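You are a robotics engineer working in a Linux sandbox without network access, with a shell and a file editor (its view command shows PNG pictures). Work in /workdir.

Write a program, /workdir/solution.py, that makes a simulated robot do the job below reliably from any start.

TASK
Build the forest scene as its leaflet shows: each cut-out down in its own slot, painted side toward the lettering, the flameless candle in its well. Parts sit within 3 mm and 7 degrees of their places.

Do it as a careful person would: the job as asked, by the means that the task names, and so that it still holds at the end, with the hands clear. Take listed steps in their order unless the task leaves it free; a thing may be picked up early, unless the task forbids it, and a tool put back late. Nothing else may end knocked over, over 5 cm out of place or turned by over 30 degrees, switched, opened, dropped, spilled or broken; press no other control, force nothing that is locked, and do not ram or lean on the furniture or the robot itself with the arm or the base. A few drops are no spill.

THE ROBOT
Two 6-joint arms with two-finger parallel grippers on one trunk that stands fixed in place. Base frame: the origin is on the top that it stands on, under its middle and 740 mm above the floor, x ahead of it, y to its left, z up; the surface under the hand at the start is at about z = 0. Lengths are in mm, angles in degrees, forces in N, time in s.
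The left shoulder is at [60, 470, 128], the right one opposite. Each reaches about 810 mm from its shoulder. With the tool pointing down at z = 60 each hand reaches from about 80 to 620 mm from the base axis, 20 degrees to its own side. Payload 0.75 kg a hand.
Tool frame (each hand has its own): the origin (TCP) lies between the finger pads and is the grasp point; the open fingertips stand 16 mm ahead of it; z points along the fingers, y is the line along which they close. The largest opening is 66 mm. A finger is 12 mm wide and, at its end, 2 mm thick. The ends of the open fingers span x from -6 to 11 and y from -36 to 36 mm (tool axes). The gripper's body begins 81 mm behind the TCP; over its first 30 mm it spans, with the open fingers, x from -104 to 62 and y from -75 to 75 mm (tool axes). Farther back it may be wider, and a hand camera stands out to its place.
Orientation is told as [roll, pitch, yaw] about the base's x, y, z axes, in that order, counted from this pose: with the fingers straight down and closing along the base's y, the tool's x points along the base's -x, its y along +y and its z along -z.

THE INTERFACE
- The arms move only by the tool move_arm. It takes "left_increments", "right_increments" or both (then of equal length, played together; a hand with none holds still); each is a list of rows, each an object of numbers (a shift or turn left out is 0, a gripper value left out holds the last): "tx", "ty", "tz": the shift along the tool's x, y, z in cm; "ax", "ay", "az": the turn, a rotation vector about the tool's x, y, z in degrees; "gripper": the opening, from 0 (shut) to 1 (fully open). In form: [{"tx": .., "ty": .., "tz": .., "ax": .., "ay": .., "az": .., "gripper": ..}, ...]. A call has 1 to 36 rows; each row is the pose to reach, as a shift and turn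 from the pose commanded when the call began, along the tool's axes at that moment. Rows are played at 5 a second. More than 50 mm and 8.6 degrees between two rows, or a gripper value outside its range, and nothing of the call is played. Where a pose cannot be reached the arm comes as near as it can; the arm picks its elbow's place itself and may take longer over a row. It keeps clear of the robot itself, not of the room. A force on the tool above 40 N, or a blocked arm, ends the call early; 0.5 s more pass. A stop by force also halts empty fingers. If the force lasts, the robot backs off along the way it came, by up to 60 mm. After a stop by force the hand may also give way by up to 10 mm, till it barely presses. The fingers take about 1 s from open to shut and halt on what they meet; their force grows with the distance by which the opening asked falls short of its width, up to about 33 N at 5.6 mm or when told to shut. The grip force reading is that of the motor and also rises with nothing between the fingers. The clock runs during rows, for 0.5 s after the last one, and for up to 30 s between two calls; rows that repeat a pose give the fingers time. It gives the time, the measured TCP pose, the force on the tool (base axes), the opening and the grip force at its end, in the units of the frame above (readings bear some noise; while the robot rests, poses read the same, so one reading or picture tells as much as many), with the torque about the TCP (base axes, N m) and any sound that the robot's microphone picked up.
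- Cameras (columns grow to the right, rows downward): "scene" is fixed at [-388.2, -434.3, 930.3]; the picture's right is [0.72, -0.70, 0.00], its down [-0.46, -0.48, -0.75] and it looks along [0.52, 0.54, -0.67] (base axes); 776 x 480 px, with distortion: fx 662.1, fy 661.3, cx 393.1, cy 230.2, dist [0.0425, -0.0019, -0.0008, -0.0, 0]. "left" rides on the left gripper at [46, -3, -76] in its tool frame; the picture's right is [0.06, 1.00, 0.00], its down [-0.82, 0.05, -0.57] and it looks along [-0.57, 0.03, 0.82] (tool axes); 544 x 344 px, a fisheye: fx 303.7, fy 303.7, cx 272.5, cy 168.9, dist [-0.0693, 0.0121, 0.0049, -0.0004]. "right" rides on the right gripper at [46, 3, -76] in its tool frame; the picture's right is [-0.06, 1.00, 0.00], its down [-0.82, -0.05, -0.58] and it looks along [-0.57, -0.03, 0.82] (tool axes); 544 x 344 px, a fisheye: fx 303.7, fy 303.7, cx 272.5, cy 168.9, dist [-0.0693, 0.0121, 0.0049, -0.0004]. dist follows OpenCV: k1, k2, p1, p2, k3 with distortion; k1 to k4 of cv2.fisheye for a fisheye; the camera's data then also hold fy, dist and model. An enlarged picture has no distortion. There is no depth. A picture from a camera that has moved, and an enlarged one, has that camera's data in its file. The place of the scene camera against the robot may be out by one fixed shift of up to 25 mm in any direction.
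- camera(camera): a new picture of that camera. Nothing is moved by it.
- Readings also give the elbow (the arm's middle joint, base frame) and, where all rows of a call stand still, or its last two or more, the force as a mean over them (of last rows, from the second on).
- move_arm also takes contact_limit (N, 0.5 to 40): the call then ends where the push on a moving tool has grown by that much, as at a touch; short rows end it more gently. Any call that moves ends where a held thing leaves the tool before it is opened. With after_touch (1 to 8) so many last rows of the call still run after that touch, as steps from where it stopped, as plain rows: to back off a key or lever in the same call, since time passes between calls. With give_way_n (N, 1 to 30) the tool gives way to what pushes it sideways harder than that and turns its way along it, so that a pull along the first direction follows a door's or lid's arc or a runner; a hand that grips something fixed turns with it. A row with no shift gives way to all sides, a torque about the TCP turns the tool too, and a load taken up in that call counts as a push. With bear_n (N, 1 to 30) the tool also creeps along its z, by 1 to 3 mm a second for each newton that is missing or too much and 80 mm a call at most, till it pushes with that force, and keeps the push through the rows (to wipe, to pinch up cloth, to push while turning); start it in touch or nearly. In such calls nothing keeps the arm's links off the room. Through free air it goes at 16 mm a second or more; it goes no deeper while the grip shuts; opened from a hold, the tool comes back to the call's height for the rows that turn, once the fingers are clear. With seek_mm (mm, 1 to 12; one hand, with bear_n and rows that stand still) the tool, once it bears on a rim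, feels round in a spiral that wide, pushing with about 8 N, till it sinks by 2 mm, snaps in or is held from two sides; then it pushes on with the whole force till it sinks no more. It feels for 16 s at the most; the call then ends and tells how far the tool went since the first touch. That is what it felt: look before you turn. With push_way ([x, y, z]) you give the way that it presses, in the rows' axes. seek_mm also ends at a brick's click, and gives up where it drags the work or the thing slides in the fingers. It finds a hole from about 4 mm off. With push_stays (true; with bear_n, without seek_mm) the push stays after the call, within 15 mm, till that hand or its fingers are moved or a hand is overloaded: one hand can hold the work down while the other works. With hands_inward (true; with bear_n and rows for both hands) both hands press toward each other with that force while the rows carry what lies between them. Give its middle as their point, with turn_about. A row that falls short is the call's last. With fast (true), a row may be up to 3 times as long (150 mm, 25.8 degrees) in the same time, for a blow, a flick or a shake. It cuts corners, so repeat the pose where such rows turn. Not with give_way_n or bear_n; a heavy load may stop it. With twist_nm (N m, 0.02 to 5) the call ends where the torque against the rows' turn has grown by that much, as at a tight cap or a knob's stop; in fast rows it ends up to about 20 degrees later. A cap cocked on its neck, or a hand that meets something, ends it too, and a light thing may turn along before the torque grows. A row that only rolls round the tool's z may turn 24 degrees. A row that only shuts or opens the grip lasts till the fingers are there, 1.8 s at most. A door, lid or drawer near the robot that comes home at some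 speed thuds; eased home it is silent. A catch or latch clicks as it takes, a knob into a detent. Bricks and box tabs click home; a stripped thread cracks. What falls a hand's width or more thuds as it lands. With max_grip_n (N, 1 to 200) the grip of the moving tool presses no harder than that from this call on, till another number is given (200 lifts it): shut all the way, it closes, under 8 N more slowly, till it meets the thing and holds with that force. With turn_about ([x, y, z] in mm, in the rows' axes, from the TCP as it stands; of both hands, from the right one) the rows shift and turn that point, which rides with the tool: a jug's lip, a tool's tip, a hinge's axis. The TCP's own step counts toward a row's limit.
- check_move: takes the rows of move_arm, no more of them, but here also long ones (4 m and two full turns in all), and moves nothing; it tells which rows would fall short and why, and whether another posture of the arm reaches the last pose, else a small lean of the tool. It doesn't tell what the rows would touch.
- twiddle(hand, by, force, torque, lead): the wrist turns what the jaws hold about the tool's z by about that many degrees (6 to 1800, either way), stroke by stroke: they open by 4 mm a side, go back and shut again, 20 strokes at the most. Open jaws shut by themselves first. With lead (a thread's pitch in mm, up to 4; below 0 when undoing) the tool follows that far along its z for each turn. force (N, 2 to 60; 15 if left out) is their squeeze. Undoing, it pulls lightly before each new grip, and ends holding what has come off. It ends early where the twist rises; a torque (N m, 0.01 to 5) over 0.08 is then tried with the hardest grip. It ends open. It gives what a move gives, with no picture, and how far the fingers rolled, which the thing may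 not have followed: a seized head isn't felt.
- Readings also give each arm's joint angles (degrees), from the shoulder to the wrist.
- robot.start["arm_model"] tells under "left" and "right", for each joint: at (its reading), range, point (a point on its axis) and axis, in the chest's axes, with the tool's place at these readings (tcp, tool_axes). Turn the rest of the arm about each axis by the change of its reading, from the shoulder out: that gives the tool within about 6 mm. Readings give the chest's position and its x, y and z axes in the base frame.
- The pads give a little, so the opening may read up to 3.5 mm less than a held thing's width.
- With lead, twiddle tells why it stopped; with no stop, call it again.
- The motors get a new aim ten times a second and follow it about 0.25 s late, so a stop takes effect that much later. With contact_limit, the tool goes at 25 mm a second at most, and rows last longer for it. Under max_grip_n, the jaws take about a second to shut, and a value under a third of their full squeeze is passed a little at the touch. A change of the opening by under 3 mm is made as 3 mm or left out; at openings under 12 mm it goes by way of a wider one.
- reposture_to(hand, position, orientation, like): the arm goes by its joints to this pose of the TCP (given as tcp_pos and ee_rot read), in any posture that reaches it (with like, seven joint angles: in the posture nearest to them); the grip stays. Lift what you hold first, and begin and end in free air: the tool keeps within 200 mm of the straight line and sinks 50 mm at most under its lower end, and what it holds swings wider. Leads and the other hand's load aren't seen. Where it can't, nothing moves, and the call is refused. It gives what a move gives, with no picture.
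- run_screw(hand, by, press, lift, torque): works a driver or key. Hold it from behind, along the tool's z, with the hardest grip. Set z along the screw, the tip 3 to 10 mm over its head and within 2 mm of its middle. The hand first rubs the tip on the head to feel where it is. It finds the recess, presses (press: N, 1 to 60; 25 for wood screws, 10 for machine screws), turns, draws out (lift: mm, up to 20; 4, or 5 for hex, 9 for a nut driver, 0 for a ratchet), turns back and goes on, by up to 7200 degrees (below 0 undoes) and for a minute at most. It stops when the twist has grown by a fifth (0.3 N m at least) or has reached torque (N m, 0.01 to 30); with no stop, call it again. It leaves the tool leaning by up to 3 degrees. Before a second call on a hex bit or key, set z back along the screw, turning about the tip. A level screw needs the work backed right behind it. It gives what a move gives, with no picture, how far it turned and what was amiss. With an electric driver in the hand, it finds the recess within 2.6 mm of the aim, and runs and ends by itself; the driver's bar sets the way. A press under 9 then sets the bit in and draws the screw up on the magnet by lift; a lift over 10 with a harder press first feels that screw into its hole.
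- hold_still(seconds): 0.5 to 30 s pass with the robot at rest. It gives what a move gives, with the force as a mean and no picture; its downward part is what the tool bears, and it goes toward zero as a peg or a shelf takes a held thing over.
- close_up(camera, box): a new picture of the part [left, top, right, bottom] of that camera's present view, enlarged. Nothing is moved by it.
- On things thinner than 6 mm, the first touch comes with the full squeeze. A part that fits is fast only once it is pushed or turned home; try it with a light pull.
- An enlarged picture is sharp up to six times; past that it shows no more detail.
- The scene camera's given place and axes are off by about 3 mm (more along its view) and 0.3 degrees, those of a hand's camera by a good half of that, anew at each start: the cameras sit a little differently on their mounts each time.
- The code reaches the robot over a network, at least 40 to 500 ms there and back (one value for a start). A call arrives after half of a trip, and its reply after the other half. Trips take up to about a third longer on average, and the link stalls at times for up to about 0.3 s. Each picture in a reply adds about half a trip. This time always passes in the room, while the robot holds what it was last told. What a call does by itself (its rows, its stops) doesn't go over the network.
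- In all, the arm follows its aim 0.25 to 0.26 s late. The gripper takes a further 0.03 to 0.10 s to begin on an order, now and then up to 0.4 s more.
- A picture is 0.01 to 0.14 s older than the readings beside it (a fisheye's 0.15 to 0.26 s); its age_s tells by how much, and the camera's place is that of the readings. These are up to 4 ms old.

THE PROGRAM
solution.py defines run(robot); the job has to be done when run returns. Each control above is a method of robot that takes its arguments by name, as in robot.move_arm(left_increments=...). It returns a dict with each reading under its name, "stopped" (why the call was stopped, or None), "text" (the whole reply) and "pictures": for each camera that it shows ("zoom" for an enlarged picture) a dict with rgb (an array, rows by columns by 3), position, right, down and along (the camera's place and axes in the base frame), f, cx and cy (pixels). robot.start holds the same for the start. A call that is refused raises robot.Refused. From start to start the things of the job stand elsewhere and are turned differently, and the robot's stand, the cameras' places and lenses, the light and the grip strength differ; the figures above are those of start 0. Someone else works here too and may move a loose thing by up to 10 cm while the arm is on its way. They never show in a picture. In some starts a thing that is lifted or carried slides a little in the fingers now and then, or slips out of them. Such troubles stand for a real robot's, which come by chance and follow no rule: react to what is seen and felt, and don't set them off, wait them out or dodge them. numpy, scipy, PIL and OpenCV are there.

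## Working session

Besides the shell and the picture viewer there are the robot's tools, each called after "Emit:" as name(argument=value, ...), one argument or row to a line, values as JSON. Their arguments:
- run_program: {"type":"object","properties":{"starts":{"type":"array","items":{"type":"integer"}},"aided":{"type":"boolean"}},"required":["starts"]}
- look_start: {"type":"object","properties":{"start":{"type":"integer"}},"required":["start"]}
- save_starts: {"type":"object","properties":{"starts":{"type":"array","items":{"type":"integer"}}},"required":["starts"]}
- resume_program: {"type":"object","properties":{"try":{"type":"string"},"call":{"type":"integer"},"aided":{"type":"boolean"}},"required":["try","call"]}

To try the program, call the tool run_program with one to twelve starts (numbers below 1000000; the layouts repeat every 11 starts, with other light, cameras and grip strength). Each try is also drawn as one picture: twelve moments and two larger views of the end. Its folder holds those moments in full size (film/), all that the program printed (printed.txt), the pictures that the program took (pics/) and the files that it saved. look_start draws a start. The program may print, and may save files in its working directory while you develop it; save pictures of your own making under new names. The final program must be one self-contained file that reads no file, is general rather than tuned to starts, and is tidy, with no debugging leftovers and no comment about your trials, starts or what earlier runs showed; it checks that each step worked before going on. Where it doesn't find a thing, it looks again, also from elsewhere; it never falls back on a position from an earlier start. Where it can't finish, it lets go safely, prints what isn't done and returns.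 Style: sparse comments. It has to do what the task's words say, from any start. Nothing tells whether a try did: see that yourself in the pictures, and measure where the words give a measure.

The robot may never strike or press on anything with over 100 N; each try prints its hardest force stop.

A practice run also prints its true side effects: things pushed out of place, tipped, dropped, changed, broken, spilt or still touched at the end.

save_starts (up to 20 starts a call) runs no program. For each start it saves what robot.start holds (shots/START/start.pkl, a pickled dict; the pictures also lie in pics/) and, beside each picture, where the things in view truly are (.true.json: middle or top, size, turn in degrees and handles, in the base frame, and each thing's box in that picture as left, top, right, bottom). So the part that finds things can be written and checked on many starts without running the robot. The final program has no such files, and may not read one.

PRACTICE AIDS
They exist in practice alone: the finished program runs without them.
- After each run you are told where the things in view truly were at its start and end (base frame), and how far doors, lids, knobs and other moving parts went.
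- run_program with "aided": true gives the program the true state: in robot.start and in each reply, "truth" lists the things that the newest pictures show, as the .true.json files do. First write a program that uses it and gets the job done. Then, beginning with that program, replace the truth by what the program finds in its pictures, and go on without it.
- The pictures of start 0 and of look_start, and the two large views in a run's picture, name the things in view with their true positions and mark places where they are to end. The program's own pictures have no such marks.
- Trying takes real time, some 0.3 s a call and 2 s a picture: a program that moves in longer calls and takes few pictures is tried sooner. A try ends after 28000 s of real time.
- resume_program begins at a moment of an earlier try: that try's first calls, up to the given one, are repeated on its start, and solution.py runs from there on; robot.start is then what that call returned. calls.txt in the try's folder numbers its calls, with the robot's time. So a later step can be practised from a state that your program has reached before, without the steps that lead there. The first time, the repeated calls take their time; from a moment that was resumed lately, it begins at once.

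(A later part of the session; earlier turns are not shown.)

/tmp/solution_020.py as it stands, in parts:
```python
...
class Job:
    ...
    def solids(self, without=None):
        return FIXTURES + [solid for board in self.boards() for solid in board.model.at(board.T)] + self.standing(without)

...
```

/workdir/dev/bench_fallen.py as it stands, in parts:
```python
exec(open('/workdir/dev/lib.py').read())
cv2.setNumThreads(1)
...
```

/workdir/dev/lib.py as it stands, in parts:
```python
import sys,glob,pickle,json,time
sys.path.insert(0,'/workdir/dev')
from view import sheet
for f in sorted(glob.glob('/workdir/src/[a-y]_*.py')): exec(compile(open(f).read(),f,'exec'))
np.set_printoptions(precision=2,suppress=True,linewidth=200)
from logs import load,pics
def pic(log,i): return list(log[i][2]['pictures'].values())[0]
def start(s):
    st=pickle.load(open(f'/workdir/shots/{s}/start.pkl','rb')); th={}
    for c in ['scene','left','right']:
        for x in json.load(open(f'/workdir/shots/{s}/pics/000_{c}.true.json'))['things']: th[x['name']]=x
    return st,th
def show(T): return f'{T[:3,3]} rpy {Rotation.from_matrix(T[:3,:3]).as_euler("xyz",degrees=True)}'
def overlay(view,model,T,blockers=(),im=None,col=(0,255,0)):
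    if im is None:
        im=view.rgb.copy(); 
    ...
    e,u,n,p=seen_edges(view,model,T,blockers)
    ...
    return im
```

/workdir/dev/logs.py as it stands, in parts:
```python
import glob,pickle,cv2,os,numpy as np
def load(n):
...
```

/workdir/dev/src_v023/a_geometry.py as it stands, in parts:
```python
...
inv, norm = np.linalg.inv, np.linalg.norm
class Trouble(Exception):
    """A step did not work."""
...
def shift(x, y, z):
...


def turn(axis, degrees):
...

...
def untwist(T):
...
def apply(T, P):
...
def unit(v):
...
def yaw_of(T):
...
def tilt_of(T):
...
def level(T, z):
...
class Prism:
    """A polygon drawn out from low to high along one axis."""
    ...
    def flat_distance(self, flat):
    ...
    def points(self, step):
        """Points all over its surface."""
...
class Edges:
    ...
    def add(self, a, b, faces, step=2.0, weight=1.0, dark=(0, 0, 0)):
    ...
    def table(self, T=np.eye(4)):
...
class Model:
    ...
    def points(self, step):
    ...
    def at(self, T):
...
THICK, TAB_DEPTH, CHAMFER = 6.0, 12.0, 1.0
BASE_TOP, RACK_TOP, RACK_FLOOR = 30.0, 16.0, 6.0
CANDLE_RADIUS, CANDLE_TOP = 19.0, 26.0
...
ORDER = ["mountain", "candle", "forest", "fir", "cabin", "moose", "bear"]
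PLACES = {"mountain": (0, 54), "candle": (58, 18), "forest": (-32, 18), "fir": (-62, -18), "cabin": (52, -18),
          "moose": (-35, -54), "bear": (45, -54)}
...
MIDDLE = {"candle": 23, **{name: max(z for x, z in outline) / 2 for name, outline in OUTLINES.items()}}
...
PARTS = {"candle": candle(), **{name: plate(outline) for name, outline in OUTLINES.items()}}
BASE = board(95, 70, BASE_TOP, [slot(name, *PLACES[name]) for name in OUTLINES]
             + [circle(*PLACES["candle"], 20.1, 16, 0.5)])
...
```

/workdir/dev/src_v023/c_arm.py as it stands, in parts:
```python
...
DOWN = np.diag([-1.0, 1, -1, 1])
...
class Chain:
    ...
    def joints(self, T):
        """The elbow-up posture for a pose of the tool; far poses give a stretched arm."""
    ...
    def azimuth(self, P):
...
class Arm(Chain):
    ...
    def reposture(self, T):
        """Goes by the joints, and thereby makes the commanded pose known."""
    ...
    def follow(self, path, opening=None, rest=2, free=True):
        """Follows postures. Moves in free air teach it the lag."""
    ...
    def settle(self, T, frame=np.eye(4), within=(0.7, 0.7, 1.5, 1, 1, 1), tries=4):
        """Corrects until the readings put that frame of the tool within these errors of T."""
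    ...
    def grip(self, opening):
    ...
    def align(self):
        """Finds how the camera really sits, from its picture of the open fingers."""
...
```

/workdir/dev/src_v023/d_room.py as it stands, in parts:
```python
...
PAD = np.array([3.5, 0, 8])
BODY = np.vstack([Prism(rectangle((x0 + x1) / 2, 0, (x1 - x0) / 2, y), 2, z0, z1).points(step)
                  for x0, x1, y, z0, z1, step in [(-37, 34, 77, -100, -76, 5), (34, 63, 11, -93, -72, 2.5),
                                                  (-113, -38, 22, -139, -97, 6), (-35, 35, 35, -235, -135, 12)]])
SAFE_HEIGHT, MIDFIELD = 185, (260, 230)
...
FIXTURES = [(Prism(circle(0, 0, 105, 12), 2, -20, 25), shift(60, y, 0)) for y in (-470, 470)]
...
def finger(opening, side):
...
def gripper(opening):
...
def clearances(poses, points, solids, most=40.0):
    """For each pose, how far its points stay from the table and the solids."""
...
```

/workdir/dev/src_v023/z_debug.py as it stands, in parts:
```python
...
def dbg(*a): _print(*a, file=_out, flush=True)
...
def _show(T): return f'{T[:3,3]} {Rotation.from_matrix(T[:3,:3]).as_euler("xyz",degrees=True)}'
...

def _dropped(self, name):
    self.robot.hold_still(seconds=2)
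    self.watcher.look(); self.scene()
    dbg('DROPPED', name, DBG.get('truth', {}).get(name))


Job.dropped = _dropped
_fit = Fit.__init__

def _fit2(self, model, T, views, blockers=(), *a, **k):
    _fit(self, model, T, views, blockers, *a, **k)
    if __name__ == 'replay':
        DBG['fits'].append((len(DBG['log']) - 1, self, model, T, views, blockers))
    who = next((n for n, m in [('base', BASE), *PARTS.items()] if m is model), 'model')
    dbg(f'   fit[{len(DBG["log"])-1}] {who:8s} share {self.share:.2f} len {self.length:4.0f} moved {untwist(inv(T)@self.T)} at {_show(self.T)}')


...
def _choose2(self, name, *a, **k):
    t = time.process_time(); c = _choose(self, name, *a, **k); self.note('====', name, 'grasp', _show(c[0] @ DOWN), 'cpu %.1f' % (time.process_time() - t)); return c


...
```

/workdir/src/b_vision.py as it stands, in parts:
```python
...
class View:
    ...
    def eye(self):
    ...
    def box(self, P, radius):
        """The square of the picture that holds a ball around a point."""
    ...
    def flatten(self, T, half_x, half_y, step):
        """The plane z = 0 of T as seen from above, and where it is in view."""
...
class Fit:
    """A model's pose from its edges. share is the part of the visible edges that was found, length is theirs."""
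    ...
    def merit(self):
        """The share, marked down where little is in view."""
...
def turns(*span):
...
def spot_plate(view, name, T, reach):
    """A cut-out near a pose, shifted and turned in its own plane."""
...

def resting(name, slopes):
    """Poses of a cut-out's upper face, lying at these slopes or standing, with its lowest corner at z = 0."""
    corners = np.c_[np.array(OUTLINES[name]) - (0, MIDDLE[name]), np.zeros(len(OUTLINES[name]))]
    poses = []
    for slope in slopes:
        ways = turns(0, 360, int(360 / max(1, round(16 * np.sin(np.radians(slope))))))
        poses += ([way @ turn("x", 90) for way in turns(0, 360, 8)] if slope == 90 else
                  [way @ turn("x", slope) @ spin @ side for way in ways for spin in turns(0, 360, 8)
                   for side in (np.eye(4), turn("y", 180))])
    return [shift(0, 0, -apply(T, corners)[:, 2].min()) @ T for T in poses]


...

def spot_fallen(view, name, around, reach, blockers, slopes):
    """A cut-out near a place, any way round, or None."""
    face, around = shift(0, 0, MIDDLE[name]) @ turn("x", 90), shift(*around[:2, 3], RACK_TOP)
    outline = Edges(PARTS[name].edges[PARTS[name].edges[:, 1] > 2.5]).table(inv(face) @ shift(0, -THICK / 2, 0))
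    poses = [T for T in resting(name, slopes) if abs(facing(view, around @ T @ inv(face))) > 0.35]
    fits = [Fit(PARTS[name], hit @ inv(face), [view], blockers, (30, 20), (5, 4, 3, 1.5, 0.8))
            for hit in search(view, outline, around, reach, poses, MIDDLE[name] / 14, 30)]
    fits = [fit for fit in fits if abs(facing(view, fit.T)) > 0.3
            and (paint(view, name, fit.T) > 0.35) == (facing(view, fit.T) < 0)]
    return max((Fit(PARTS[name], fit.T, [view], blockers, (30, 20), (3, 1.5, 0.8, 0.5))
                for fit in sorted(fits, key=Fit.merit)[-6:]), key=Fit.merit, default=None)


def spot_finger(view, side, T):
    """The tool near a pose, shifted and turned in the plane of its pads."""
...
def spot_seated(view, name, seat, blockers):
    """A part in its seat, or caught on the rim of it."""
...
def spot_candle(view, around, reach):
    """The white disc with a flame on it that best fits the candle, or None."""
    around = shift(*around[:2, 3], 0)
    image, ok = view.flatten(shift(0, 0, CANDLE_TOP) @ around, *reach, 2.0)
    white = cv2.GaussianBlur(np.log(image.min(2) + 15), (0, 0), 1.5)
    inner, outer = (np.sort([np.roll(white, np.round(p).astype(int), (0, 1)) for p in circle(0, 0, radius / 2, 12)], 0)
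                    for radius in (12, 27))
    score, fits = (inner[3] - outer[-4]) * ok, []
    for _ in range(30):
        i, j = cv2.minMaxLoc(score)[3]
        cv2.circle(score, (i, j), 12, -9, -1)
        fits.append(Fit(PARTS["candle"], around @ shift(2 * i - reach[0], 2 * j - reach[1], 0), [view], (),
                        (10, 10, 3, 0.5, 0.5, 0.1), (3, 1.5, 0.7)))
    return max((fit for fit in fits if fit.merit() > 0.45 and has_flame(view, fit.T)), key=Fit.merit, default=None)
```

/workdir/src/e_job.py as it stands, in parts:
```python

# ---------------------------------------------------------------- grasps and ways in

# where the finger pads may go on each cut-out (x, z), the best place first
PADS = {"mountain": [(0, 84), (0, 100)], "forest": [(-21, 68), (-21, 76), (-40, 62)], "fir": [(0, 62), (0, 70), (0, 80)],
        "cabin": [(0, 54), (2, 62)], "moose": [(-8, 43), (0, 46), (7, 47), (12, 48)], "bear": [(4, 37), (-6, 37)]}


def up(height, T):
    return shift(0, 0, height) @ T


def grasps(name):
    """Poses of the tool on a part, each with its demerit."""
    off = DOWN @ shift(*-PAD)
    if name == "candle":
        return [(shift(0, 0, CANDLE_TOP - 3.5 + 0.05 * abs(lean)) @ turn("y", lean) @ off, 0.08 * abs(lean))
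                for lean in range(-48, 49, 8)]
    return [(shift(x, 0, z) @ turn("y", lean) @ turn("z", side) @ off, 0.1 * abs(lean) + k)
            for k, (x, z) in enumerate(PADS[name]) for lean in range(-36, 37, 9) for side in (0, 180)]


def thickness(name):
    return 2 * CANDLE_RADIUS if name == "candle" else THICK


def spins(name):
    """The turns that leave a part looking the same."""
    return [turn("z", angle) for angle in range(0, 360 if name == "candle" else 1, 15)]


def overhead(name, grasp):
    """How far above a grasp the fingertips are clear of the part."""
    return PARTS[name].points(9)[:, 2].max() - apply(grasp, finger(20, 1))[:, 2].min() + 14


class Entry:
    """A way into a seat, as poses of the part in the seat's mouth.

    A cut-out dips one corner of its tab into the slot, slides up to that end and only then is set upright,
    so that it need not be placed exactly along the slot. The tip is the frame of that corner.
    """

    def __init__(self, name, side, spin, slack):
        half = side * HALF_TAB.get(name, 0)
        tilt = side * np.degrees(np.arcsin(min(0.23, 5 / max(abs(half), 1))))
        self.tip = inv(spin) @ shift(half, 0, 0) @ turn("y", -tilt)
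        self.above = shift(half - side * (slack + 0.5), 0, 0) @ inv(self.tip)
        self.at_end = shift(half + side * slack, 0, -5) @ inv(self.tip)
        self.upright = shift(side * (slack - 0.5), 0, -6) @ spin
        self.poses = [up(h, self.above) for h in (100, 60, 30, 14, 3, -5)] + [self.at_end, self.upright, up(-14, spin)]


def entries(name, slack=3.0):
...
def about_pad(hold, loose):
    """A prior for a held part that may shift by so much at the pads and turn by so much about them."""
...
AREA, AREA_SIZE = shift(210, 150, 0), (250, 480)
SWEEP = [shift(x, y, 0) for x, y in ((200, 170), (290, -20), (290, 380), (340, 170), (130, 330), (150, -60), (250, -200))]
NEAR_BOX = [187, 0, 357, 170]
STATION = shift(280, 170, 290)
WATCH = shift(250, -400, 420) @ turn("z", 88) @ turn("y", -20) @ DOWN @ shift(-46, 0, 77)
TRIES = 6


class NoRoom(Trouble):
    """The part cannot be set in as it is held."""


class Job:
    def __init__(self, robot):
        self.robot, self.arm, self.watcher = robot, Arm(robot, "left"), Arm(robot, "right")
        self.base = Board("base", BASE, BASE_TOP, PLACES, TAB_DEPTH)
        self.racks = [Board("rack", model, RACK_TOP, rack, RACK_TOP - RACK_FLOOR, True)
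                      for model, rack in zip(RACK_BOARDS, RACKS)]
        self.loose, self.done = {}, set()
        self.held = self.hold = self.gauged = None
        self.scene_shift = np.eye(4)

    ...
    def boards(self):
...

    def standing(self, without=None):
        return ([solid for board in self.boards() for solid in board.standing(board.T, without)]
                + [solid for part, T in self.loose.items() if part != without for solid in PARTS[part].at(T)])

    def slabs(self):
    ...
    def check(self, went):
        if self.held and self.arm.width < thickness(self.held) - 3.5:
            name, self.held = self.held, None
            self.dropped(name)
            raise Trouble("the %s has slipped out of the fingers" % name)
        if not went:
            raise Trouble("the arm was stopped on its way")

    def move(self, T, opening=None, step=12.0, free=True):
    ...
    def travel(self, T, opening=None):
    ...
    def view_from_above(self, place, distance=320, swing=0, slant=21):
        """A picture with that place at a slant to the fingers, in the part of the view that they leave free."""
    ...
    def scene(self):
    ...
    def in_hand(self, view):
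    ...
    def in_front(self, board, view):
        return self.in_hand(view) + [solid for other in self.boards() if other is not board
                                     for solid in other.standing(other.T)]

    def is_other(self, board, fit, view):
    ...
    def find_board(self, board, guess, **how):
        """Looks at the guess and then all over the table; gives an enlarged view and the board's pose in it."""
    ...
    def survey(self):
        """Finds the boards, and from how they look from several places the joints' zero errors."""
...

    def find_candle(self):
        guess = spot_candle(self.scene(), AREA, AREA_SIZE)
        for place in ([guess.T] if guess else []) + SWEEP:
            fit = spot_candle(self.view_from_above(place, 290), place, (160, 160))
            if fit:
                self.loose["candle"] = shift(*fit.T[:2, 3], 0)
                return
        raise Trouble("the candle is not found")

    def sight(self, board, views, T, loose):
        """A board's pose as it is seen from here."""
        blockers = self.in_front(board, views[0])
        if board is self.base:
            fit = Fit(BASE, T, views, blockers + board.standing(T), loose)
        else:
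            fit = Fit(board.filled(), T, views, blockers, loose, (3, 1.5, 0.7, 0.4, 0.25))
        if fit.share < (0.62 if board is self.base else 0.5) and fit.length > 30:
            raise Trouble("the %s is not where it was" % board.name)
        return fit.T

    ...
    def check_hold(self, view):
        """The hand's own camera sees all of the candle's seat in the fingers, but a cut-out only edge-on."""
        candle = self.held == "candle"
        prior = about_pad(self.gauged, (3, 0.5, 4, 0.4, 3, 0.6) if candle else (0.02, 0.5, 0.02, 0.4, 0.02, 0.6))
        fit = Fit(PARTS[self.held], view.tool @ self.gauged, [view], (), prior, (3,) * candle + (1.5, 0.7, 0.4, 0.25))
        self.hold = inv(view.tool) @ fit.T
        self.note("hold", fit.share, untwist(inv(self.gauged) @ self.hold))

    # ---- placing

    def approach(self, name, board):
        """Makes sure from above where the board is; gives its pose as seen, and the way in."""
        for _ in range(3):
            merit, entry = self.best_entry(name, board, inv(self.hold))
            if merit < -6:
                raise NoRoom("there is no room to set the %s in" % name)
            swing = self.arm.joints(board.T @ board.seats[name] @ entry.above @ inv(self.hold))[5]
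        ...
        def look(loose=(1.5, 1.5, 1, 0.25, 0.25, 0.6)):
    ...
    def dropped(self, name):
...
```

```bash
cd /workdir && python3 - <<'E'
s=open('src/e_job.py').read()
a=s.index("# ---------------------------------------------------------------- grasps and ways in"); b=s.index("class Entry:")
head='''# ---------------------------------------------------------------- grasps and ways in

# where the finger pads may go on a cut-out's faces (x, z), the best place first
PADS = {"mountain": [(0, 84), (0, 100)], "forest": [(-21, 68), (-21, 76), (-40, 62)], "fir": [(0, 62), (0, 70), (0, 80)],
        "cabin": [(0, 54), (2, 62)], "moose": [(-8, 43), (0, 46), (7, 47), (12, 48)], "bear": [(4, 37), (-6, 37)]}
# where they may go on the edges of one that has fallen (x, z, width)
RIMS = {"mountain": (24.5, 128, 27), "forest": (-1.3, 86, 48), "fir": (0, 56, 30),
        "cabin": (0, 31, 54), "moose": (3, 46, 58), "bear": (-2, 35, 56)}
HALF_TURN = turn("z", 180)


def up(height, T):
    return shift(0, 0, height) @ T


class Grasp:
    """The tool's pose on a part, and the part's width between the pads."""

    def __init__(self, name, T, width, demerit, by_edges=False):
        self.name, self.T, self.width, self.demerit, self.by_edges = name, T, width, demerit, by_edges
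        self.by_faces = name != "candle" and not by_edges

    def opening(self, gap):
        return min(66, self.width + (min(gap, 12) if self.by_edges else gap))

    def leaving(self, part, distance=None):
        """The tool's pose so far on its way off a part; without a distance, where the fingers are clear of it."""
        tool = part @ self.T
        if self.by_edges:
            way = -part[:3, 1] * np.sign(self.T[1, 2])
        else:
            way = unit((0, 0, 1) - tool[:3, 1] * tool[2, 1])
        if distance is None:
            distance = ((apply(part, PARTS[self.name].points(9)) @ way).max() - (apply(tool, finger(20, 1)) @ way).min()
                        + (35 if self.by_edges else 14))
        return shift(*way * distance) @ tool


def upright_grasps(name):
    off = DOWN @ shift(*-PAD)
    if name == "candle":
        return [Grasp(name, shift(0, 0, CANDLE_TOP - 3.5 + 0.05 * abs(lean)) @ turn("y", lean) @ off,
                      2 * CANDLE_RADIUS, 0.08 * abs(lean)) for lean in range(-48, 49, 8)]
    return [Grasp(name, shift(x, 0, z) @ turn("y", lean) @ turn("z", side) @ off, THICK,
                  0.1 * abs(lean) + k - np.sign(PLACES[name][0]) * (1 if side else -1))
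            for k, (x, z) in enumerate(PADS[name]) for lean in range(-36, 37, 9) for side in (0, 180)]


def edge_grasps(name):
    """The fingertips reach down to the far face. Leaning toward the top, the camera looks along the cut-out."""
    x, z, width = RIMS[name]
    pad, grasps = Prism([(-1.5, 16.3), (8.8, 16.3), (14, 0), (-4, 0)], 1, 0, 0).points(0.5), []
    for face in (-1, 1):
        for pitch, side in [(40, 1), (48, 1)] + [(pitch, side) for pitch in (70, 90, 110) for side in (-1, 1)]:
            T = turn("x", -face * pitch) @ turn("z", face * side * 90) @ DOWN
            T = shift(0, -face * ((apply(T, pad)[:, 1] * face).min() + THICK / 2), 0) @ T
            touching = [p[2] for p in apply(T, pad) if abs(p[1]) < THICK / 2]
            grasps.append(Grasp(name, shift(x, 0, z - np.mean(touching)) @ T, width, 10 + 0.03 * abs(pitch - 90), True))
    return grasps


def spins(name):
    """The turns that leave a part looking the same."""
    return turns(0, 360 if name == "candle" else 1, 15)


'''
s=s[:a]+head+s[b:]
open('src/e_job.py','w').write(s)
E
cat > /tmp/g1.py <<'E'
exec(open('/workdir/dev/lib.py').read())
for g in edge_grasps('cabin'): print(show(g.T), 'cam',apply(g.T,(46,0,-77)),'tip',apply(g.T,[(-1.5,0,16.3),(8.8,0,16.3)]).ravel(), 'min', (apply(g.T,gripper(60))[:,1]*-np.sign(g.T[1,2])).min().round(1),(apply(g.T,BODY)[:,1]*-np.sign(g.T[1,2])).min().round(1))
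E
python3 /tmp/g1.py | cut -c1-220
```

```text
[  0.   -14.22  34.3 ] rpy [180. -40.  90.] cam [ -0.   -28.48 122.86] tip [ 0.   -4.89 20.85 -0.    3.   27.47] min -3.3 12.2
[  0.   -15.    34.06] rpy [180. -48.  90.] cam [ -0.   -41.44 119.76] tip [ 0.   -3.89 22.03 -0.    3.   29.69] min -3.2 26.4
[  0.   -12.83  38.37] rpy [180.  70. -90.] cam [  -0.   -100.92   21.48] tip [ 0.    3.   34.21 -0.   -0.52 24.53] min -2.9 65.3
[  0.   -15.33  31.1 ] rpy [180. -70.  90.] cam [ -0.   -71.95 100.66] tip [ 0.   -0.52 24.11 -0.    3.   33.79] min -3.0 61.4
[  0.   -13.3   34.92] rpy [-90.  90.   0.] cam [ -0.   -90.3  -11.08] tip [ 0.    3.   36.42 -0.    3.   26.12] min -2.7 85.3
[  0.   -13.3   27.08] rpy [-90. -90.   0.] cam [ -0.   -90.3   73.08] tip [ 0.    3.   25.58 -0.    3.   35.88] min -2.7 85.3
[  0.   -15.33  30.9 ] rpy [ 0. 70. 90.] cam [ -0.   -71.95 -38.66] tip [ 0.   -0.52 37.89 -0.    3.   28.21] min -3.0 61.4
[  0.   -12.83  23.63] rpy [  0. -70. -90.] cam [  -0.   -100.92   40.52] tip [ 0.    3.   27.79 -0.   -0.52 37.47] min -2.9 65.3
[ 0.   14.22 34.3 ] rpy [-180.  -40.  -90.] cam [ -0.    28.48 122.86] tip [ 0.    4.89 20.85 -0.   -3.   27.47] min -3.3 12.2
[ 0.   15.   34.06] rpy [-180.  -48.  -90.] cam [ -0.    41.44 119.76] tip [ 0.    3.89 22.03 -0.   -3.   29.69] min -3.2 26.4
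[ 0.   12.83 38.37] rpy [-180.   70.   90.] cam [ -0.   100.92  21.48] tip [ 0.   -3.   34.21 -0.    0.52 24.53] min -2.9 65.3
[ 0.   15.33 31.1 ] rpy [-180.  -70.  -90.] cam [ -0.    71.95 100.66] tip [ 0.    0.52 24.11 -0.   -3.   33.79] min -3.0 61.4
[ 0.   13.3  34.92] rpy [90. 90.  0.] cam [ -0.    90.3  -11.08] tip [ 0.   -3.   36.42 -0.   -3.   26.12] min -2.7 85.3
[ 0.   13.3  27.08] rpy [ 90. -90.   0.] cam [-0.   90.3  73.08] tip [ 0.   -3.   25.58 -0.   -3.   35.88] min -2.7 85.3
[ 0.   15.33 30.9 ] rpy [ -0.  70. -90.] cam [ -0.    71.95 -38.66] tip [ 0.    0.52 37.89 -0.   -3.   28.21] min -3.0 61.4
[ 0.   12.83 23.63] rpy [ -0. -70.  90.] cam [ -0.   100.92  40.52] tip [ 0.   -3.   27.79 -0.    0.52 37.47] min -2.9 65.3<sys>:0: UserWarning: Gimbal lock detected. Setting third angle to zero since it is not possible to uniquely determine all angles.
```

```bash
cd /workdir && python3 - <<'E'
s=open('src/e_job.py').read()
def rep(a,b,n=1):
    global s
    assert s.count(a)>=1,a
    s=s.replace(a,b)
def cut(a,b,new):
    global s
    i=s.index(a); j=s.index(b,i); s=s[:i]+new+s[j:]
rep('''TRIES = 6


class NoRoom(Trouble):
    """The part cannot be set in as it is held."""
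''','''TRIES = 8
''')
rep('''        self.loose, self.done = {}, set()
        self.held = self.hold = self.gauged = None
''','''        self.loose, self.last_seen, self.done = {}, {}, set()
        self.held = self.grasp = self.hold = None
''')
rep('''        if self.held and self.arm.width < thickness(self.held) - 3.5:
            name, self.held = self.held, None
            self.dropped(name)
''','''        if self.held and self.arm.width < 0.45 * self.grasp.width:
            name, self.held = self.held, None
            self.last_seen[name] = self.arm.T
''')
rep('''        return self.in_hand(view) + [solid for other in self.boards() if other is not board
                                     for solid in other.standing(other.T)]
''','''        return self.in_hand(view) + self.standing(*board.holds)
''')
rep('''    def standing(self, without=None):
        return ([solid for board in self.boards() for solid in board.standing(board.T, without)]
                + [solid for part, T in self.loose.items() if part != without for solid in PARTS[part].at(T)])
''','''    def standing(self, *without):
        places = {part: board.T @ T for board in self.boards() for part, T in board.holds.items()} | self.loose
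        return [solid for part, T in places.items() if part not in without for solid in PARTS[part].at(T)]
''')
cut("    def find_candle(self):","    def sight(",'''    def spot(self, view, name, around, reach):
        """A loose part's pose near a place, or None."""
        if name != "candle":
            return spot_fallen(view, name, around, reach, self.standing(name))
        fits = [(spot_candle(view, shift(*around[:2, 3], z), reach), z) for z in (0, RACK_TOP, BASE_TOP)]
        return max((fit for fit, z in fits if fit and abs(self.ground(fit.T) - z) < 8), key=Fit.merit, default=None)

    def ground(self, T):
        """The height of what a candle at that place stands on."""
        for board in self.boards():
            P = apply(inv(board.T), T[:3, 3])[:2]
            if board.model.solids[0][0].flat_distance(P) < 0:
                return board.top - board.depth * (board is self.base and norm(P - PLACES["candle"]) < 8)
        return 0

    def find(self, name):
        """Looks from three sides where a part was last, then all over the table."""
        if name not in self.last_seen:
            guess = spot_candle(self.scene(), AREA, AREA_SIZE)
            self.last_seen[name] = guess.T if guess else AREA
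        for place, swing in [(self.last_seen[name], swing) for swing in (0, 60, -60)] + [(place, 0) for place in SWEEP]:
            place = shift(*place[:2, 3], 0)
            view = self.view_from_above(place, 290, swing, 21 + 10 * bool(swing))
            fit = self.spot(view, name, place, 150)
            self.note("spot", name, fit and fit.merit())
            if fit and name != "candle":
                middle = fit.T @ shift(0, 0, MIDDLE[name])
                fit = self.spot(self.arm.look(view.box(middle[:3, 3], MIDDLE[name] + 70)), name, middle, 25)
                self.note("spot close", name, fit and fit.merit(), fit and untwist(fit.T))
            if fit and (name == "candle" or fit.merit() > 0.7):
                self.loose[name] = shift(*fit.T[:2, 3], self.ground(fit.T)) if name == "candle" else fit.T
                return
        raise Trouble("the %s is not found" % name)

''')
open('src/e_job.py','w').write(s)
s=open('src/b_vision.py').read()
rep('''def resting(name, slopes):
    """Poses of a cut-out's upper face, lying at these slopes or standing, with its lowest corner at z = 0."""''','''def resting(name):
    """Poses of a cut-out's face, lying, leaning or standing, with its lowest corner at z = 0."""''')
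rep('''    poses = []
    for slope in slopes:
        ways = turns(0, 360, int(360 / max(1, round(16 * np.sin(np.radians(slope))))))
        poses += ([way @ turn("x", 90) for way in turns(0, 360, 8)] if slope == 90 else
                  [way @ turn("x", slope) @ spin @ side for way in ways for spin in turns(0, 360, 8)
                   for side in (np.eye(4), turn("y", 180))])
''','''    poses = [way @ turn("x", 90) for way in turns(0, 360, 8)]
    for slope, step in ((0, 360), (22, 60), (45, 36), (67, 30)):
        poses += [way @ turn("x", slope) @ spin @ side for way in turns(0, 360, step) for spin in turns(0, 360, 8)
                  for side in (np.eye(4), turn("y", 180))]
''')
rep("def spot_fallen(view, name, around, reach, blockers, slopes):","def spot_fallen(view, name, around, reach, blockers):")
rep("resting(name, slopes) if","resting(name) if")
rep("poses, MIDDLE[name] / 14, 30)]","poses, 2.3, 30)]")
rep('''    return max((Fit(PARTS[name], fit.T, [view], blockers, (30, 20), (3, 1.5, 0.8, 0.5))
                for fit in sorted(fits, key=Fit.merit)[-6:]), key=Fit.merit, default=None)
''','''    fits = [Fit(PARTS[name], fit.T, [view], blockers, (30, 20), (3, 1.5, 0.8, 0.5))
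            for fit in sorted(fits, key=Fit.merit)[-6:]]
    return max((fit for fit in fits if fit.merit() > 0.6), key=Fit.merit, default=None)
''')
rep('''    around = shift(*around[:2, 3], 0)
    image, ok = view.flatten(shift(0, 0, CANDLE_TOP) @ around, *reach, 2.0)
''','''    reach = np.broadcast_to(reach, 2)
    image, ok = view.flatten(shift(0, 0, CANDLE_TOP) @ around, *reach, 2.0)
''')
open('src/b_vision.py','w').write(s)
E
grep -n "def sight" -A12 src/e_job.py | head -20
```

```text
279:    def sight(self, board, views, T, loose):
280-        """A board's pose as it is seen from here."""
281-        blockers = self.in_front(board, views[0])
282-        if board is self.base:
283-            fit = Fit(BASE, T, views, blockers + board.standing(T), loose)
284-        else:
285-            fit = Fit(board.filled(), T, views, blockers, loose, (3, 1.5, 0.7, 0.4, 0.25))
286-        if fit.share < (0.62 if board is self.base else 0.5) and fit.length > 30:
287-            raise Trouble("the %s is not where it was" % board.name)
288-        return fit.T
289-
290-    # ---- choosing a grasp
291-
```

```bash
cd /workdir && python3 - <<'E'
s=open('src/e_job.py').read()
def cut(a,b,new):
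    global s
    i=s.index(a); j=s.index(b,i); s=s[:i]+new+s[j:]
cut("    # ---- choosing a grasp","    # ---- placing",'''    # ---- choosing

    def room(self, name, poses, opening):
        """Merit of the tool's poses, from the room that they leave."""
        bend = min(self.arm.bend(T) for T in poses)
        if not bend:
            return -np.inf
        gap = clearances(poses, gripper(opening), FIXTURES + self.standing(name), 12).min()
        floor = clearances(poses, gripper(opening), self.slabs(), 3).min()
        return gap * 0.6 + 2 * min(gap - 3, 0) + 3 * min(floor - 1, 0) + 0.15 * min(bend - 50, 0)

    def room_at(self, grasp, place):
        """Merit of taking a part from that place, or of leaving it there."""
        poses = [grasp.leaving(place, distance) for distance in (5 if grasp.by_edges else -4, 20, None)]
        return self.room(grasp.name, poses, grasp.opening(18))

    def best_entry(self, grasp, board, seat):
        mouth, rated = up(board.depth, board.T @ seat), []
        for entry in entries(grasp.name):
            poses = [mouth @ T @ grasp.T for T in entry.poses] + [grasp.leaving(board.T @ seat)]
            rated.append((self.room(grasp.name, poses, grasp.opening(5)) - 0.02 * tilt_of(poses[0] @ DOWN), entry))
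        return max(rated, key=lambda option: option[0])

    def seat_for(self, grasp):
        """Merit, board and seat for a part held so: its place, else a slot from which it can be grasped anew."""
        name = grasp.name
        seats = [(board, board.seats[name]) for board in self.boards() if name in board.seats]
        seats += [(board, seat @ HALF_TURN) for board, seat in seats if grasp.by_edges]
        for k, (board, seat) in enumerate(seats if grasp.upright else []):
            merit = self.best_entry(grasp, board, seat)[0]
            if merit > LEAST_ROOM and clearances([board.T @ seat], PARTS[name].points(6), self.standing(name))[0] > 1:
                return merit - 15 * bool(k), board, seat
        return -35, None, None

    def choose(self, name, source):
        """The grasp with the most room, both where the part is and where it goes."""
        options, fallen = [], name != "candle" and tilt_of(source) > 30
        for grasp in upright_grasps(name) + (edge_grasps(name) if fallen else []):
            here, spin = max(((self.room_at(grasp, source @ S), S) for S in spins(name)), key=lambda option: option[0])
            if here > LEAST_ROOM:
                options.append((here + self.seat_for(grasp)[0] - grasp.demerit, grasp, spin))
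        if not options:
            raise Trouble("there is no room to grasp the " + name)
        return max(options, key=lambda option: option[0])[1:]

    def free_place(self):
        """A pose on the bare table for the held part; one held by its edges lies so that a better grasp can follow."""
        name, grasp = self.held, self.grasp
        face = -np.sign(grasp.T[1, 2])
        rest = shift(0, 0, THICK / 2) @ turn("x", 90 * face) @ shift(0, 0, -MIDDLE[name]) if grasp.by_edges else np.eye(4)
        sequels = [g for g in edge_grasps(name) if g.upright and g.T[1, 2] * face < 0] if grasp.by_edges else []
        places = [shift(x, y, 0) @ spin @ rest for x in range(130, 401, 30) for y in range(-20, 461, 30)
                  for spin in turns(0, 360, 30)]
        gaps = clearances([up(12, T) for T in places], PARTS[name].points(12), FIXTURES + self.slabs() + self.standing())
        merit, place = max(((self.room_at(grasp, T) + max((self.room_at(g, T) for g in sequels), default=0)
                             - 0.01 * norm(T[:2, 3] - MIDFIELD), T) for T, gap in zip(places, gaps) if gap > 11),
                           key=lambda option: option[0], default=(-np.inf, None))
        if merit < 2 * LEAST_ROOM:
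            raise Trouble("there is no free place for the " + name)
        return place

    # ---- picking

    def holder(self, name):
        return next((board for board in self.boards() if name in board.holds), None)

    def pinch(self, name):
        """Closes the fingers on a part."""
        arm, board = self.arm, self.holder(name)
        source = self.last_seen[name] = board.T @ board.holds[name] if board else self.loose[name]
        grasp, spin = self.choose(name, source)
        source = source @ spin

        def measure(loose):
            view = arm.look()
            if board:
                place = board.holds[name] @ spin
                return self.sight(board, [view], source @ inv(place), loose) @ place
            loose = (4, 4, 2, 0.5, 0.5, 0.1) if name == "candle" else (loose[0], 5 * loose[1])
            fit = Fit(PARTS[name], source, [view], self.standing(name), loose, (5, 3, 1.5, 0.7, 0.3))
            self.note("measure", name, fit.share, untwist(inv(source) @ fit.T))
            if fit.share < 0.6:
                del self.loose[name]
                raise Trouble("the %s is not where it was" % name)
            return fit.T

        self.travel(grasp.leaving(source), grasp.opening(26))
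        source = measure((4, 0.6))
        self.move(grasp.leaving(source, 12 if grasp.by_edges else 8), grasp.opening(18))
        source = measure((1.2, 0.2))
        self.move(source @ grasp.T, step=4 if grasp.by_edges else 12, free=not grasp.by_edges)
        if not grasp.by_edges:
            arm.settle(source @ grasp.T, within=(1.2, 0.9, 2, 0.6, 1, 0.6))
        arm.grip(0)
        del (board.holds if board else self.loose)[name]
        self.note("pinched", arm.width, untwist(inv(source @ grasp.T) @ arm.T))
        if abs(arm.width - grasp.width + 1) > max(2.5, 0.2 * grasp.width):
            raise Trouble("the grip on the %s failed" % name)
        self.held, self.grasp, self.hold = name, grasp, inv(grasp.T)
        arm.goal = arm.q

    def take(self, name):
        self.pinch(name)
        self.move(up(32, self.arm.T), step=6)

    def release(self):
        arm, grasp = self.arm, self.grasp
        arm.grip(grasp.opening(6))
        self.held, arm.goal = None, arm.q
        self.move(grasp.leaving(arm.T @ inv(grasp.T)), step=8)

    def gauge(self):
        """Shows a cut-out's bare side to the other hand's camera, which sees how it sits in the fingers."""
        name, side = self.held, 1 if self.hold[1, 1] > 0 else -1
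        self.travel(STATION @ turn("z", 90 + 90 * side) @ DOWN)
        whole, T = self.watcher.look(), self.arm.T @ self.hold
        for reach in (70, 10):
            view = self.watcher.look(whole.box(apply(T, (0, 0, MIDDLE[name] + 15)), MIDDLE[name] + 30 + reach))
            part = spot_plate(view, name, T, reach)
            T = part.T
        tool = spot_finger(view, side, T @ inv(self.hold))
        self.note("gauge seen", part.share, tool.share, untwist(inv(self.hold) @ inv(tool.T) @ T))
        if min(part.share, tool.share) < 0.6:
            raise Trouble("the %s is not seen in the fingers" % name)
        self.hold = inv(tool.T) @ T
        self.grasp.T = inv(self.hold)

    def check_hold(self, views):
        """Corrects the hold from the hand's own camera, which sees a cut-out held by its faces only edge-on."""
        grasp, hold = self.grasp, inv(self.grasp.T)
        if grasp.by_faces:
            views, loose, spreads = views[1:], (0.02, 0.5, 0.02, 0.4, 0.02, 0.6), (1.5, 0.7, 0.4, 0.25)
        else:
            loose, spreads = (2, 2, 2, 8, 3, 3) if grasp.by_edges else (3, 0.5, 4, 0.4, 3, 0.6), (3, 1.5, 0.7, 0.4, 0.25)
        fit = Fit(PARTS[self.held], views[0].tool @ hold, views, (), about_pad(hold, loose), spreads)
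        self.hold = inv(views[0].tool) @ fit.T
        self.note("hold", fit.share, untwist(grasp.T @ self.hold))

''')
s=s.replace("TRIES = 8\n","TRIES, LEAST_ROOM = 8, -8\n")
s=s.replace('''        self.by_faces = name != "candle" and not by_edges
''','''        self.by_faces = name != "candle" and not by_edges
        self.upright = T[2, 2] < -0.5
''')
open('src/e_job.py','w').write(s)
E
sed -n '/# ---- placing/,$p' src/e_job.py | head -5
```

```text
    # ---- placing

    def approach(self, name, board):
        """Makes sure from above where the board is; gives its pose as seen, and the way in."""
        for _ in range(3):
```

```bash
cd /workdir && python3 - <<'E'
s=open('src/e_job.py').read()
s=s.replace("TRIES, LEAST_ROOM = 8, -8","TRIES, LEAST_ROOM = 8, -6")
i=s.index("    # ---- placing")
s=s[:i]+'''    # ---- placing

    def approach(self, board, seat):
        """Makes sure from above where the board is; gives its pose as seen, and the way in."""
        for _ in range(3):
            merit, entry = self.best_entry(self.grasp, board, seat)
            if merit < LEAST_ROOM - 2:
                raise Trouble("there is no room to set the %s in" % self.held)
            swing = self.arm.joints(board.T @ seat @ entry.above @ self.grasp.T)[5]
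            before, (_, seen) = board.T, self.find_board(board, board.T, swing=swing, distance=300)
            board.T = level(seen, board.top)
            if norm(untwist(inv(before) @ board.T)) < 10:
                return seen, entry
        raise Trouble("the %s does not stay in place" % board.name)

    def put(self, board, seat):
        arm, name, cutout = self.arm, self.held, self.held != "candle"
        seen, entry = self.approach(board, seat)

        def mouth():
            return seen @ up(board.depth, seat)

        def tool(T):
            return mouth() @ T @ inv(self.hold)

        def off(T):
            return untwist(inv(mouth() @ T @ entry.tip) @ arm.T @ self.hold @ entry.tip)

        def look(loose=(1.5, 1.5, 1, 0.25, 0.25, 0.6)):
            views = [arm.look(), arm.look(NEAR_BOX)]
            self.check_hold(views)
            return self.sight(board, views, seen, loose)

        def push(T, step):
            """Moves in touch with the board; tells by how much the part stays too high."""
            self.move(tool(T), step=step, free=False)
            self.note("push", off(T))
            return off(T)[2]

        self.travel(tool(up(22, entry.above)))
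        seen = look((3, 0.5))
        self.note("at 18", off(entry.above))
        self.move(tool(up(4, entry.above)), step=4)
        for _ in range(2):
            arm.settle(mouth() @ up(2.5, entry.above) @ entry.tip, self.hold @ entry.tip,
                       (1 if cutout else 0.5, 0.35, 1.2, 1, 1, 0.35 if cutout else 2), 5)
            seen = look()
            self.note("seen", off(entry.above))
            if (np.abs(off(entry.above)[[0, 1, 5]]) < ((1.5, 0.5, 0.5) if cutout else (0.7, 0.6, 9))).all():
                break
        asides = [(0, 0), (0, 2.5), (0, -2.5)] + [(2.5, 0), (-2.5, 0)] * (not cutout)
        if not any(push(shift(x, y, -5) @ entry.above, 1.5) < 2.5 for x, y in asides):
            raise Trouble("the %s does not find its seat" % name)
        if cutout:
            push(entry.at_end, 2)
            if push(entry.upright, 4) > 4:
                raise Trouble("the %s does not go in" % name)
        seen = look()
        push(up(0 if cutout else 1, entry.poses[-1]), 2)
        self.note("home seen", off(entry.poses[-1]))
        board.holds[name] = seat
        self.release()

    def set_down(self):
        place = self.free_place()
        self.travel(up(25, place) @ self.grasp.T)
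        self.move(up(-2, place) @ self.grasp.T, step=3, free=False)
        self.loose[self.held] = place
        self.release()

    def review(self):
        """Looks at the scene from the front, and notes which parts sit in their places."""
        base = self.base
        front = (yaw_of(base.T) + 90 - self.arm.azimuth(base.T[:3, 3]) + 180) % 360 - 180
        view, T = self.find_board(base, base.T, distance=280, swing=front, slant=30)
        base.T = level(T, BASE_TOP)
        for name in filter(self.seated, ORDER):
            seat = self.last_seen[name] = T @ base.seats[name]
            close = self.arm.look(self.arm.whole.box(apply(seat, (0, 0, MIDDLE[name])), MIDDLE[name] + 40))
            fit = spot_seated(close, name, seat, BASE.at(T) + base.standing(T, name))
            off = untwist(inv(seat @ shift(0, 0, MIDDLE[name])) @ fit.T @ shift(0, 0, MIDDLE[name]))
            self.note("review seen", name, fit.merit(), off)
            self.done.discard(name)
            if fit.merit() < 0.45:
                del base.holds[name]
            elif abs(off[2]) > 4 or abs(off[4]) > 3.5:
                base.holds[name] = inv(T) @ fit.T
            elif name == "candle" or abs(off[1]) < 2:
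                self.done.add(name)

    # ---- the whole

    def seated(self, name):
        return self.base.holds.get(name) is self.base.seats[name]

    def build(self, name):
        """Takes a part as near to its place as one grasp can, and looks at the result."""
        if self.seated(name):
            self.pinch(name)  # it leans in its slot: the fingers set it upright
            self.base.holds[name] = self.base.seats[name]
            self.release()
        else:
            if not self.held:
                if not self.holder(name) and name not in self.loose:
                    self.find(name)
                self.take(name)
            if self.grasp.by_faces:
                self.gauge()
            _, board, seat = self.seat_for(self.grasp)
            self.put(board, seat) if board else self.set_down()
        if self.seated(name):
            self.review()

    def prepare(self):
        self.watcher.reposture(WATCH)
        self.arm.reposture(up(20, self.arm.T))
        self.arm.align()
        self.survey()

    def give_up(self):
        """Lets go of the held part in its rack, or else on the table."""
        for rack in self.racks:
            if self.held in rack.seats and self.attempt(self.put, rack, rack.seats[self.held]):
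                return
        for _ in range(2):
            if self.held:
                self.attempt(self.set_down)

    def attempt(self, step, *args):
        """Whether a step worked; if not, the hand is drawn back."""
        for action, given in ((step, args), (self.withdraw, ())):
            try:
                action(*given)
                return action is step
            except (Trouble, self.robot.Refused, ValueError, cv2.error) as trouble:
                print("Trouble:", trouble)
                self.note("TROUBLE", trouble)
        return False

    def work(self):
        ready = self.attempt(self.prepare) or self.attempt(self.prepare)
        tries = dict.fromkeys(ORDER, TRIES if ready else 0)
        while waiting := [name for name in ORDER if tries[name] and name not in self.done]:
            name = self.held or waiting[0]
            tries[name] -= 1
            self.attempt(self.build, name)
            if self.held and not tries[name]:
                self.give_up()
                if self.held:
                    break
        missing = [name for name in ORDER if name not in self.done]
        print("Not done: " + ", ".join(missing) if missing else "The forest scene is built.")


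def run(robot):
    Job(robot).work()
'''
open('src/e_job.py','w').write(s)
s=open('src/z_debug.py').read()
a=s.index("def _dropped("); b=s.index("_fit = Fit.__init__")
s=s[:a]+s[b:]
s=s.replace("_show(c[0] @ DOWN), 'cpu","_show(c[0].T @ DOWN) if not c[0].by_edges else ('edges', c[0].T[:3, 2], c[0].T[:3, 0]), 'cpu")
s=s.replace("    dbg(f'   fit[","    if self.share > 0.6 or who == 'base': dbg(f'   fit[")
open('src/z_debug.py','w').write(s)
E
cat dev/mock.py dev/mc.py
```

```text
"""Kinematic mock: perfect arm, perfect vision. Tests logic, reach and routes."""
import sys,glob,numpy as np,traceback,time
def make(debug=False):
    G={'__name__':'replay'}
    exec(compile(''.join(open(f).read() for f in sorted(glob.glob('/workdir/src/*.py' if debug else '/workdir/src/[a-y]_*.py'))),'sol','exec'),G)
    for n in ('note',):
        if not hasattr(G['Job'],n): setattr(G['Job'],n,lambda *a,**k:None)
    G['Arm'].lag=lambda s,q,w: np.zeros(6)
    return G
def trial(G,base,candle,y0=0,hook=None):
    g=type('g',(),G); inv=np.linalg.inv; R=g.Rotation
    W={'base':g.shift(base[0],base[1],30)@g.turn('z',base[2]),'racks':[g.shift(290,400+y0,16)@g.turn('z',-90),g.shift(290,y0,16)@g.turn('z',-90)],'candle':g.shift(*candle,0)}
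    class Rob:
        class Refused(Exception): pass
        def __init__(s):
            s.T={'left':g.shift(280,361,285)@g.DOWN,'right':g.shift(290,2,219)@g.DOWN}; s.w=66; s.start=s.reply(); s.start['pictures']={'scene':s.pic('scene')}; s.n=0; s.t=0; s.poses=[]
        def reply(s):
            o={'time_s':0,'stopped':None,'text':'','left_width':s.w,'right_width':66,'left_ft_force':[0,0,0]}
            for k,T in s.T.items(): o[k+'_tcp_pos']=T[:3,3].tolist(); o[k+'_ee_rot']=R.from_matrix((T@g.DOWN)[:3,:3]).as_euler('xyz',degrees=True).tolist()
            return o
        def pic(s,c):
            T=s.T['left']@g.pose(R.from_euler("xyz",(-35.12,-0.03,86.54),degrees=True).as_matrix(),(46.65,-3.43,-76.9)) if c=='left' else g.pose(np.array([[0.72,-0.70,0],[-0.46,-0.48,-0.75],[0.52,0.54,-0.67]]).T,(-388,-434,930))
            return dict(rgb=np.zeros((344,544,3) if c=='left' else (480,776,3),np.uint8),position=T[:3,3],right=T[:3,0],down=T[:3,1],along=T[:3,2],f=303 if c=='left' else 662,cx=272 if c=='left' else 388,cy=170 if c=='left' else 240)
        def reposture_to(s,hand,position,orientation,like): s.T[hand]=g.pose(R.from_euler('xyz',orientation,degrees=True).as_matrix(),position)@g.DOWN; return s.reply()
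        def move_arm(s,left_increments,**k):
            s.n+=1; s.t+=0.8+0.2*len(left_increments); T0=s.T['left']
            for r in left_increments:
                s.T['left']=T0@g.twist(np.array([r['tx']*10,r['ty']*10,r['tz']*10,r['ax'],r['ay'],r['az']])); s.poses.append(s.T['left'])
            if 'gripper' in r: s.w=r['gripper']*66 or (37 if abs((s.T['left']@g.shift(*g.PAD))[2,3]-23)<5 or (abs((s.T['left']@g.shift(*g.PAD))[2,3]-41)<1.2 and rob.job and 'candle' in rob.job.base.holds and 'bear' in rob.job.racks[0].holds and 0) else 5.2)
            if hook: hook(s,W)
            return s.reply()
        def camera(s,camera): return {'pictures':{camera:s.pic(camera)},'text':'','stopped':None}
        def close_up(s,camera,box): return {'pictures':{'zoom':s.pic(camera)},'text':'','stopped':None}
        def hold_still(s,seconds): return s.reply()
    class F:
        def __init__(s,model,T,views=(),blockers=(),loose=None,spreads=None,start=None):
            s.T=T if start is None else start; s.share=1.; s.length=900.; s.cov=np.eye(6)*.01; s.info=np.eye(6)*100
            if model is G['BASE'] and np.linalg.norm((T-W['base'])[:2,3])>12: s.share=.2
        def merit(s): return s.share
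    G['Fit']=F
    G['spot_board']=lambda v,b,*a,**k: F(None,W['base'] if b.name=='base' else W['racks'][0 if 'bear' in b.seats else 1])
    G['spot_plate']=lambda v,n,T,*a,**k: F(None,T)
    G['spot_finger']=lambda v,side,T: F(None,T)
    G['polish']=lambda m,T,*a,**k: F(None,T)
    G['spot_seated']=lambda v,n,T,*a,**k: F(None,T)
    G['spot_candle']=lambda v,*a,**k: F(None,W['candle'])
    rob=Rob(); rob.job=None
    job=rob.job=G['Job'](G['_Rec'](rob) if '_Rec' in G else rob)
    return rob,job
LAYOUTS=[((184,160,-36),(399,178),-50),((115,198,147),(287,220),0),((136,209,-50),(139,-16),0),((177,212,-38),(347,166),0)]
if __name__=='__main__':
    G=make(True)
    for b,c,y in LAYOUTS:
        rob,job=trial(G,b,c,y); t=time.time()
        try: job.work(); print(b,'ok',len(job.done),rob.n,round(rob.t),round(time.time()-t,1))
        except Exception: traceback.print_exc()
import sys; sys.path.insert(0,'/workdir/dev')
from mock import *
import io,contextlib
G=make(False); g=type('g',(),G); rng=np.random.default_rng(int(sys.argv[1]))
spread=float(sys.argv[3]) if len(sys.argv)>3 else 0
for k in range(int(sys.argv[2])):
    y0=rng.choice([0,-50])
    while True:
        a,r=rng.uniform(0,2*np.pi),spread*np.sqrt(rng.uniform())
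        b=(rng.uniform(98,204)+r*np.cos(a),rng.uniform(150,214)+y0*.6+r*np.sin(a),rng.uniform(-180,180)); c=(rng.uniform(120,410),rng.uniform(-150,330))
        rob,job=trial(G,b,c,y0)
        B=g.shift(b[0],b[1],30)@g.turn('z',b[2]); racks=[g.shift(290,400+y0,16)@g.turn('z',-90),g.shift(290,y0,16)@g.turn('z',-90)]
        other=g.FIXTURES+[s for m,T in zip(g.RACK_BOARDS,racks) for s in m.at(T)]
        P=g.BASE.points(6); P=P[P[:,2]>-22]
        if g.clearances([B],P,other)[0]>4 and g.clearances([g.shift(*c,12)],g.PARTS['candle'].points(6)*[1,1,.1],other+g.BASE.at(B))[0]>11: break
    worst={}
    def hook(s,W):
        name=job.held
        if job.base.T is None or len(job.boards())<3: return
        poses=s.poses[getattr(s,'k',0):]; s.k=len(s.poses)
        cur=getattr(job,'cur',None)
        gap=g.clearances(poses,g.gripper(min(s.w,66)),g.FIXTURES+job.standing(cur),20).min()
        worst[cur]=min(worst.get(cur,99),gap)
    rob,job=trial(G,b,c,y0,hook)
    bb=job.build
    def build(name): job.cur=name; bb(name)
    job.build=build
    f=io.StringIO()
    with contextlib.redirect_stdout(f): job.work()
    out=f.getvalue().strip().split('\n')
    print(np.round(b).astype(int),np.round(c).astype(int),y0,' '.join(f'{str(n)[:3]} {v:.0f}' for n,v in worst.items()),'|',sorted(set(out)) if len(out)>1 else '',flush=True)
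```

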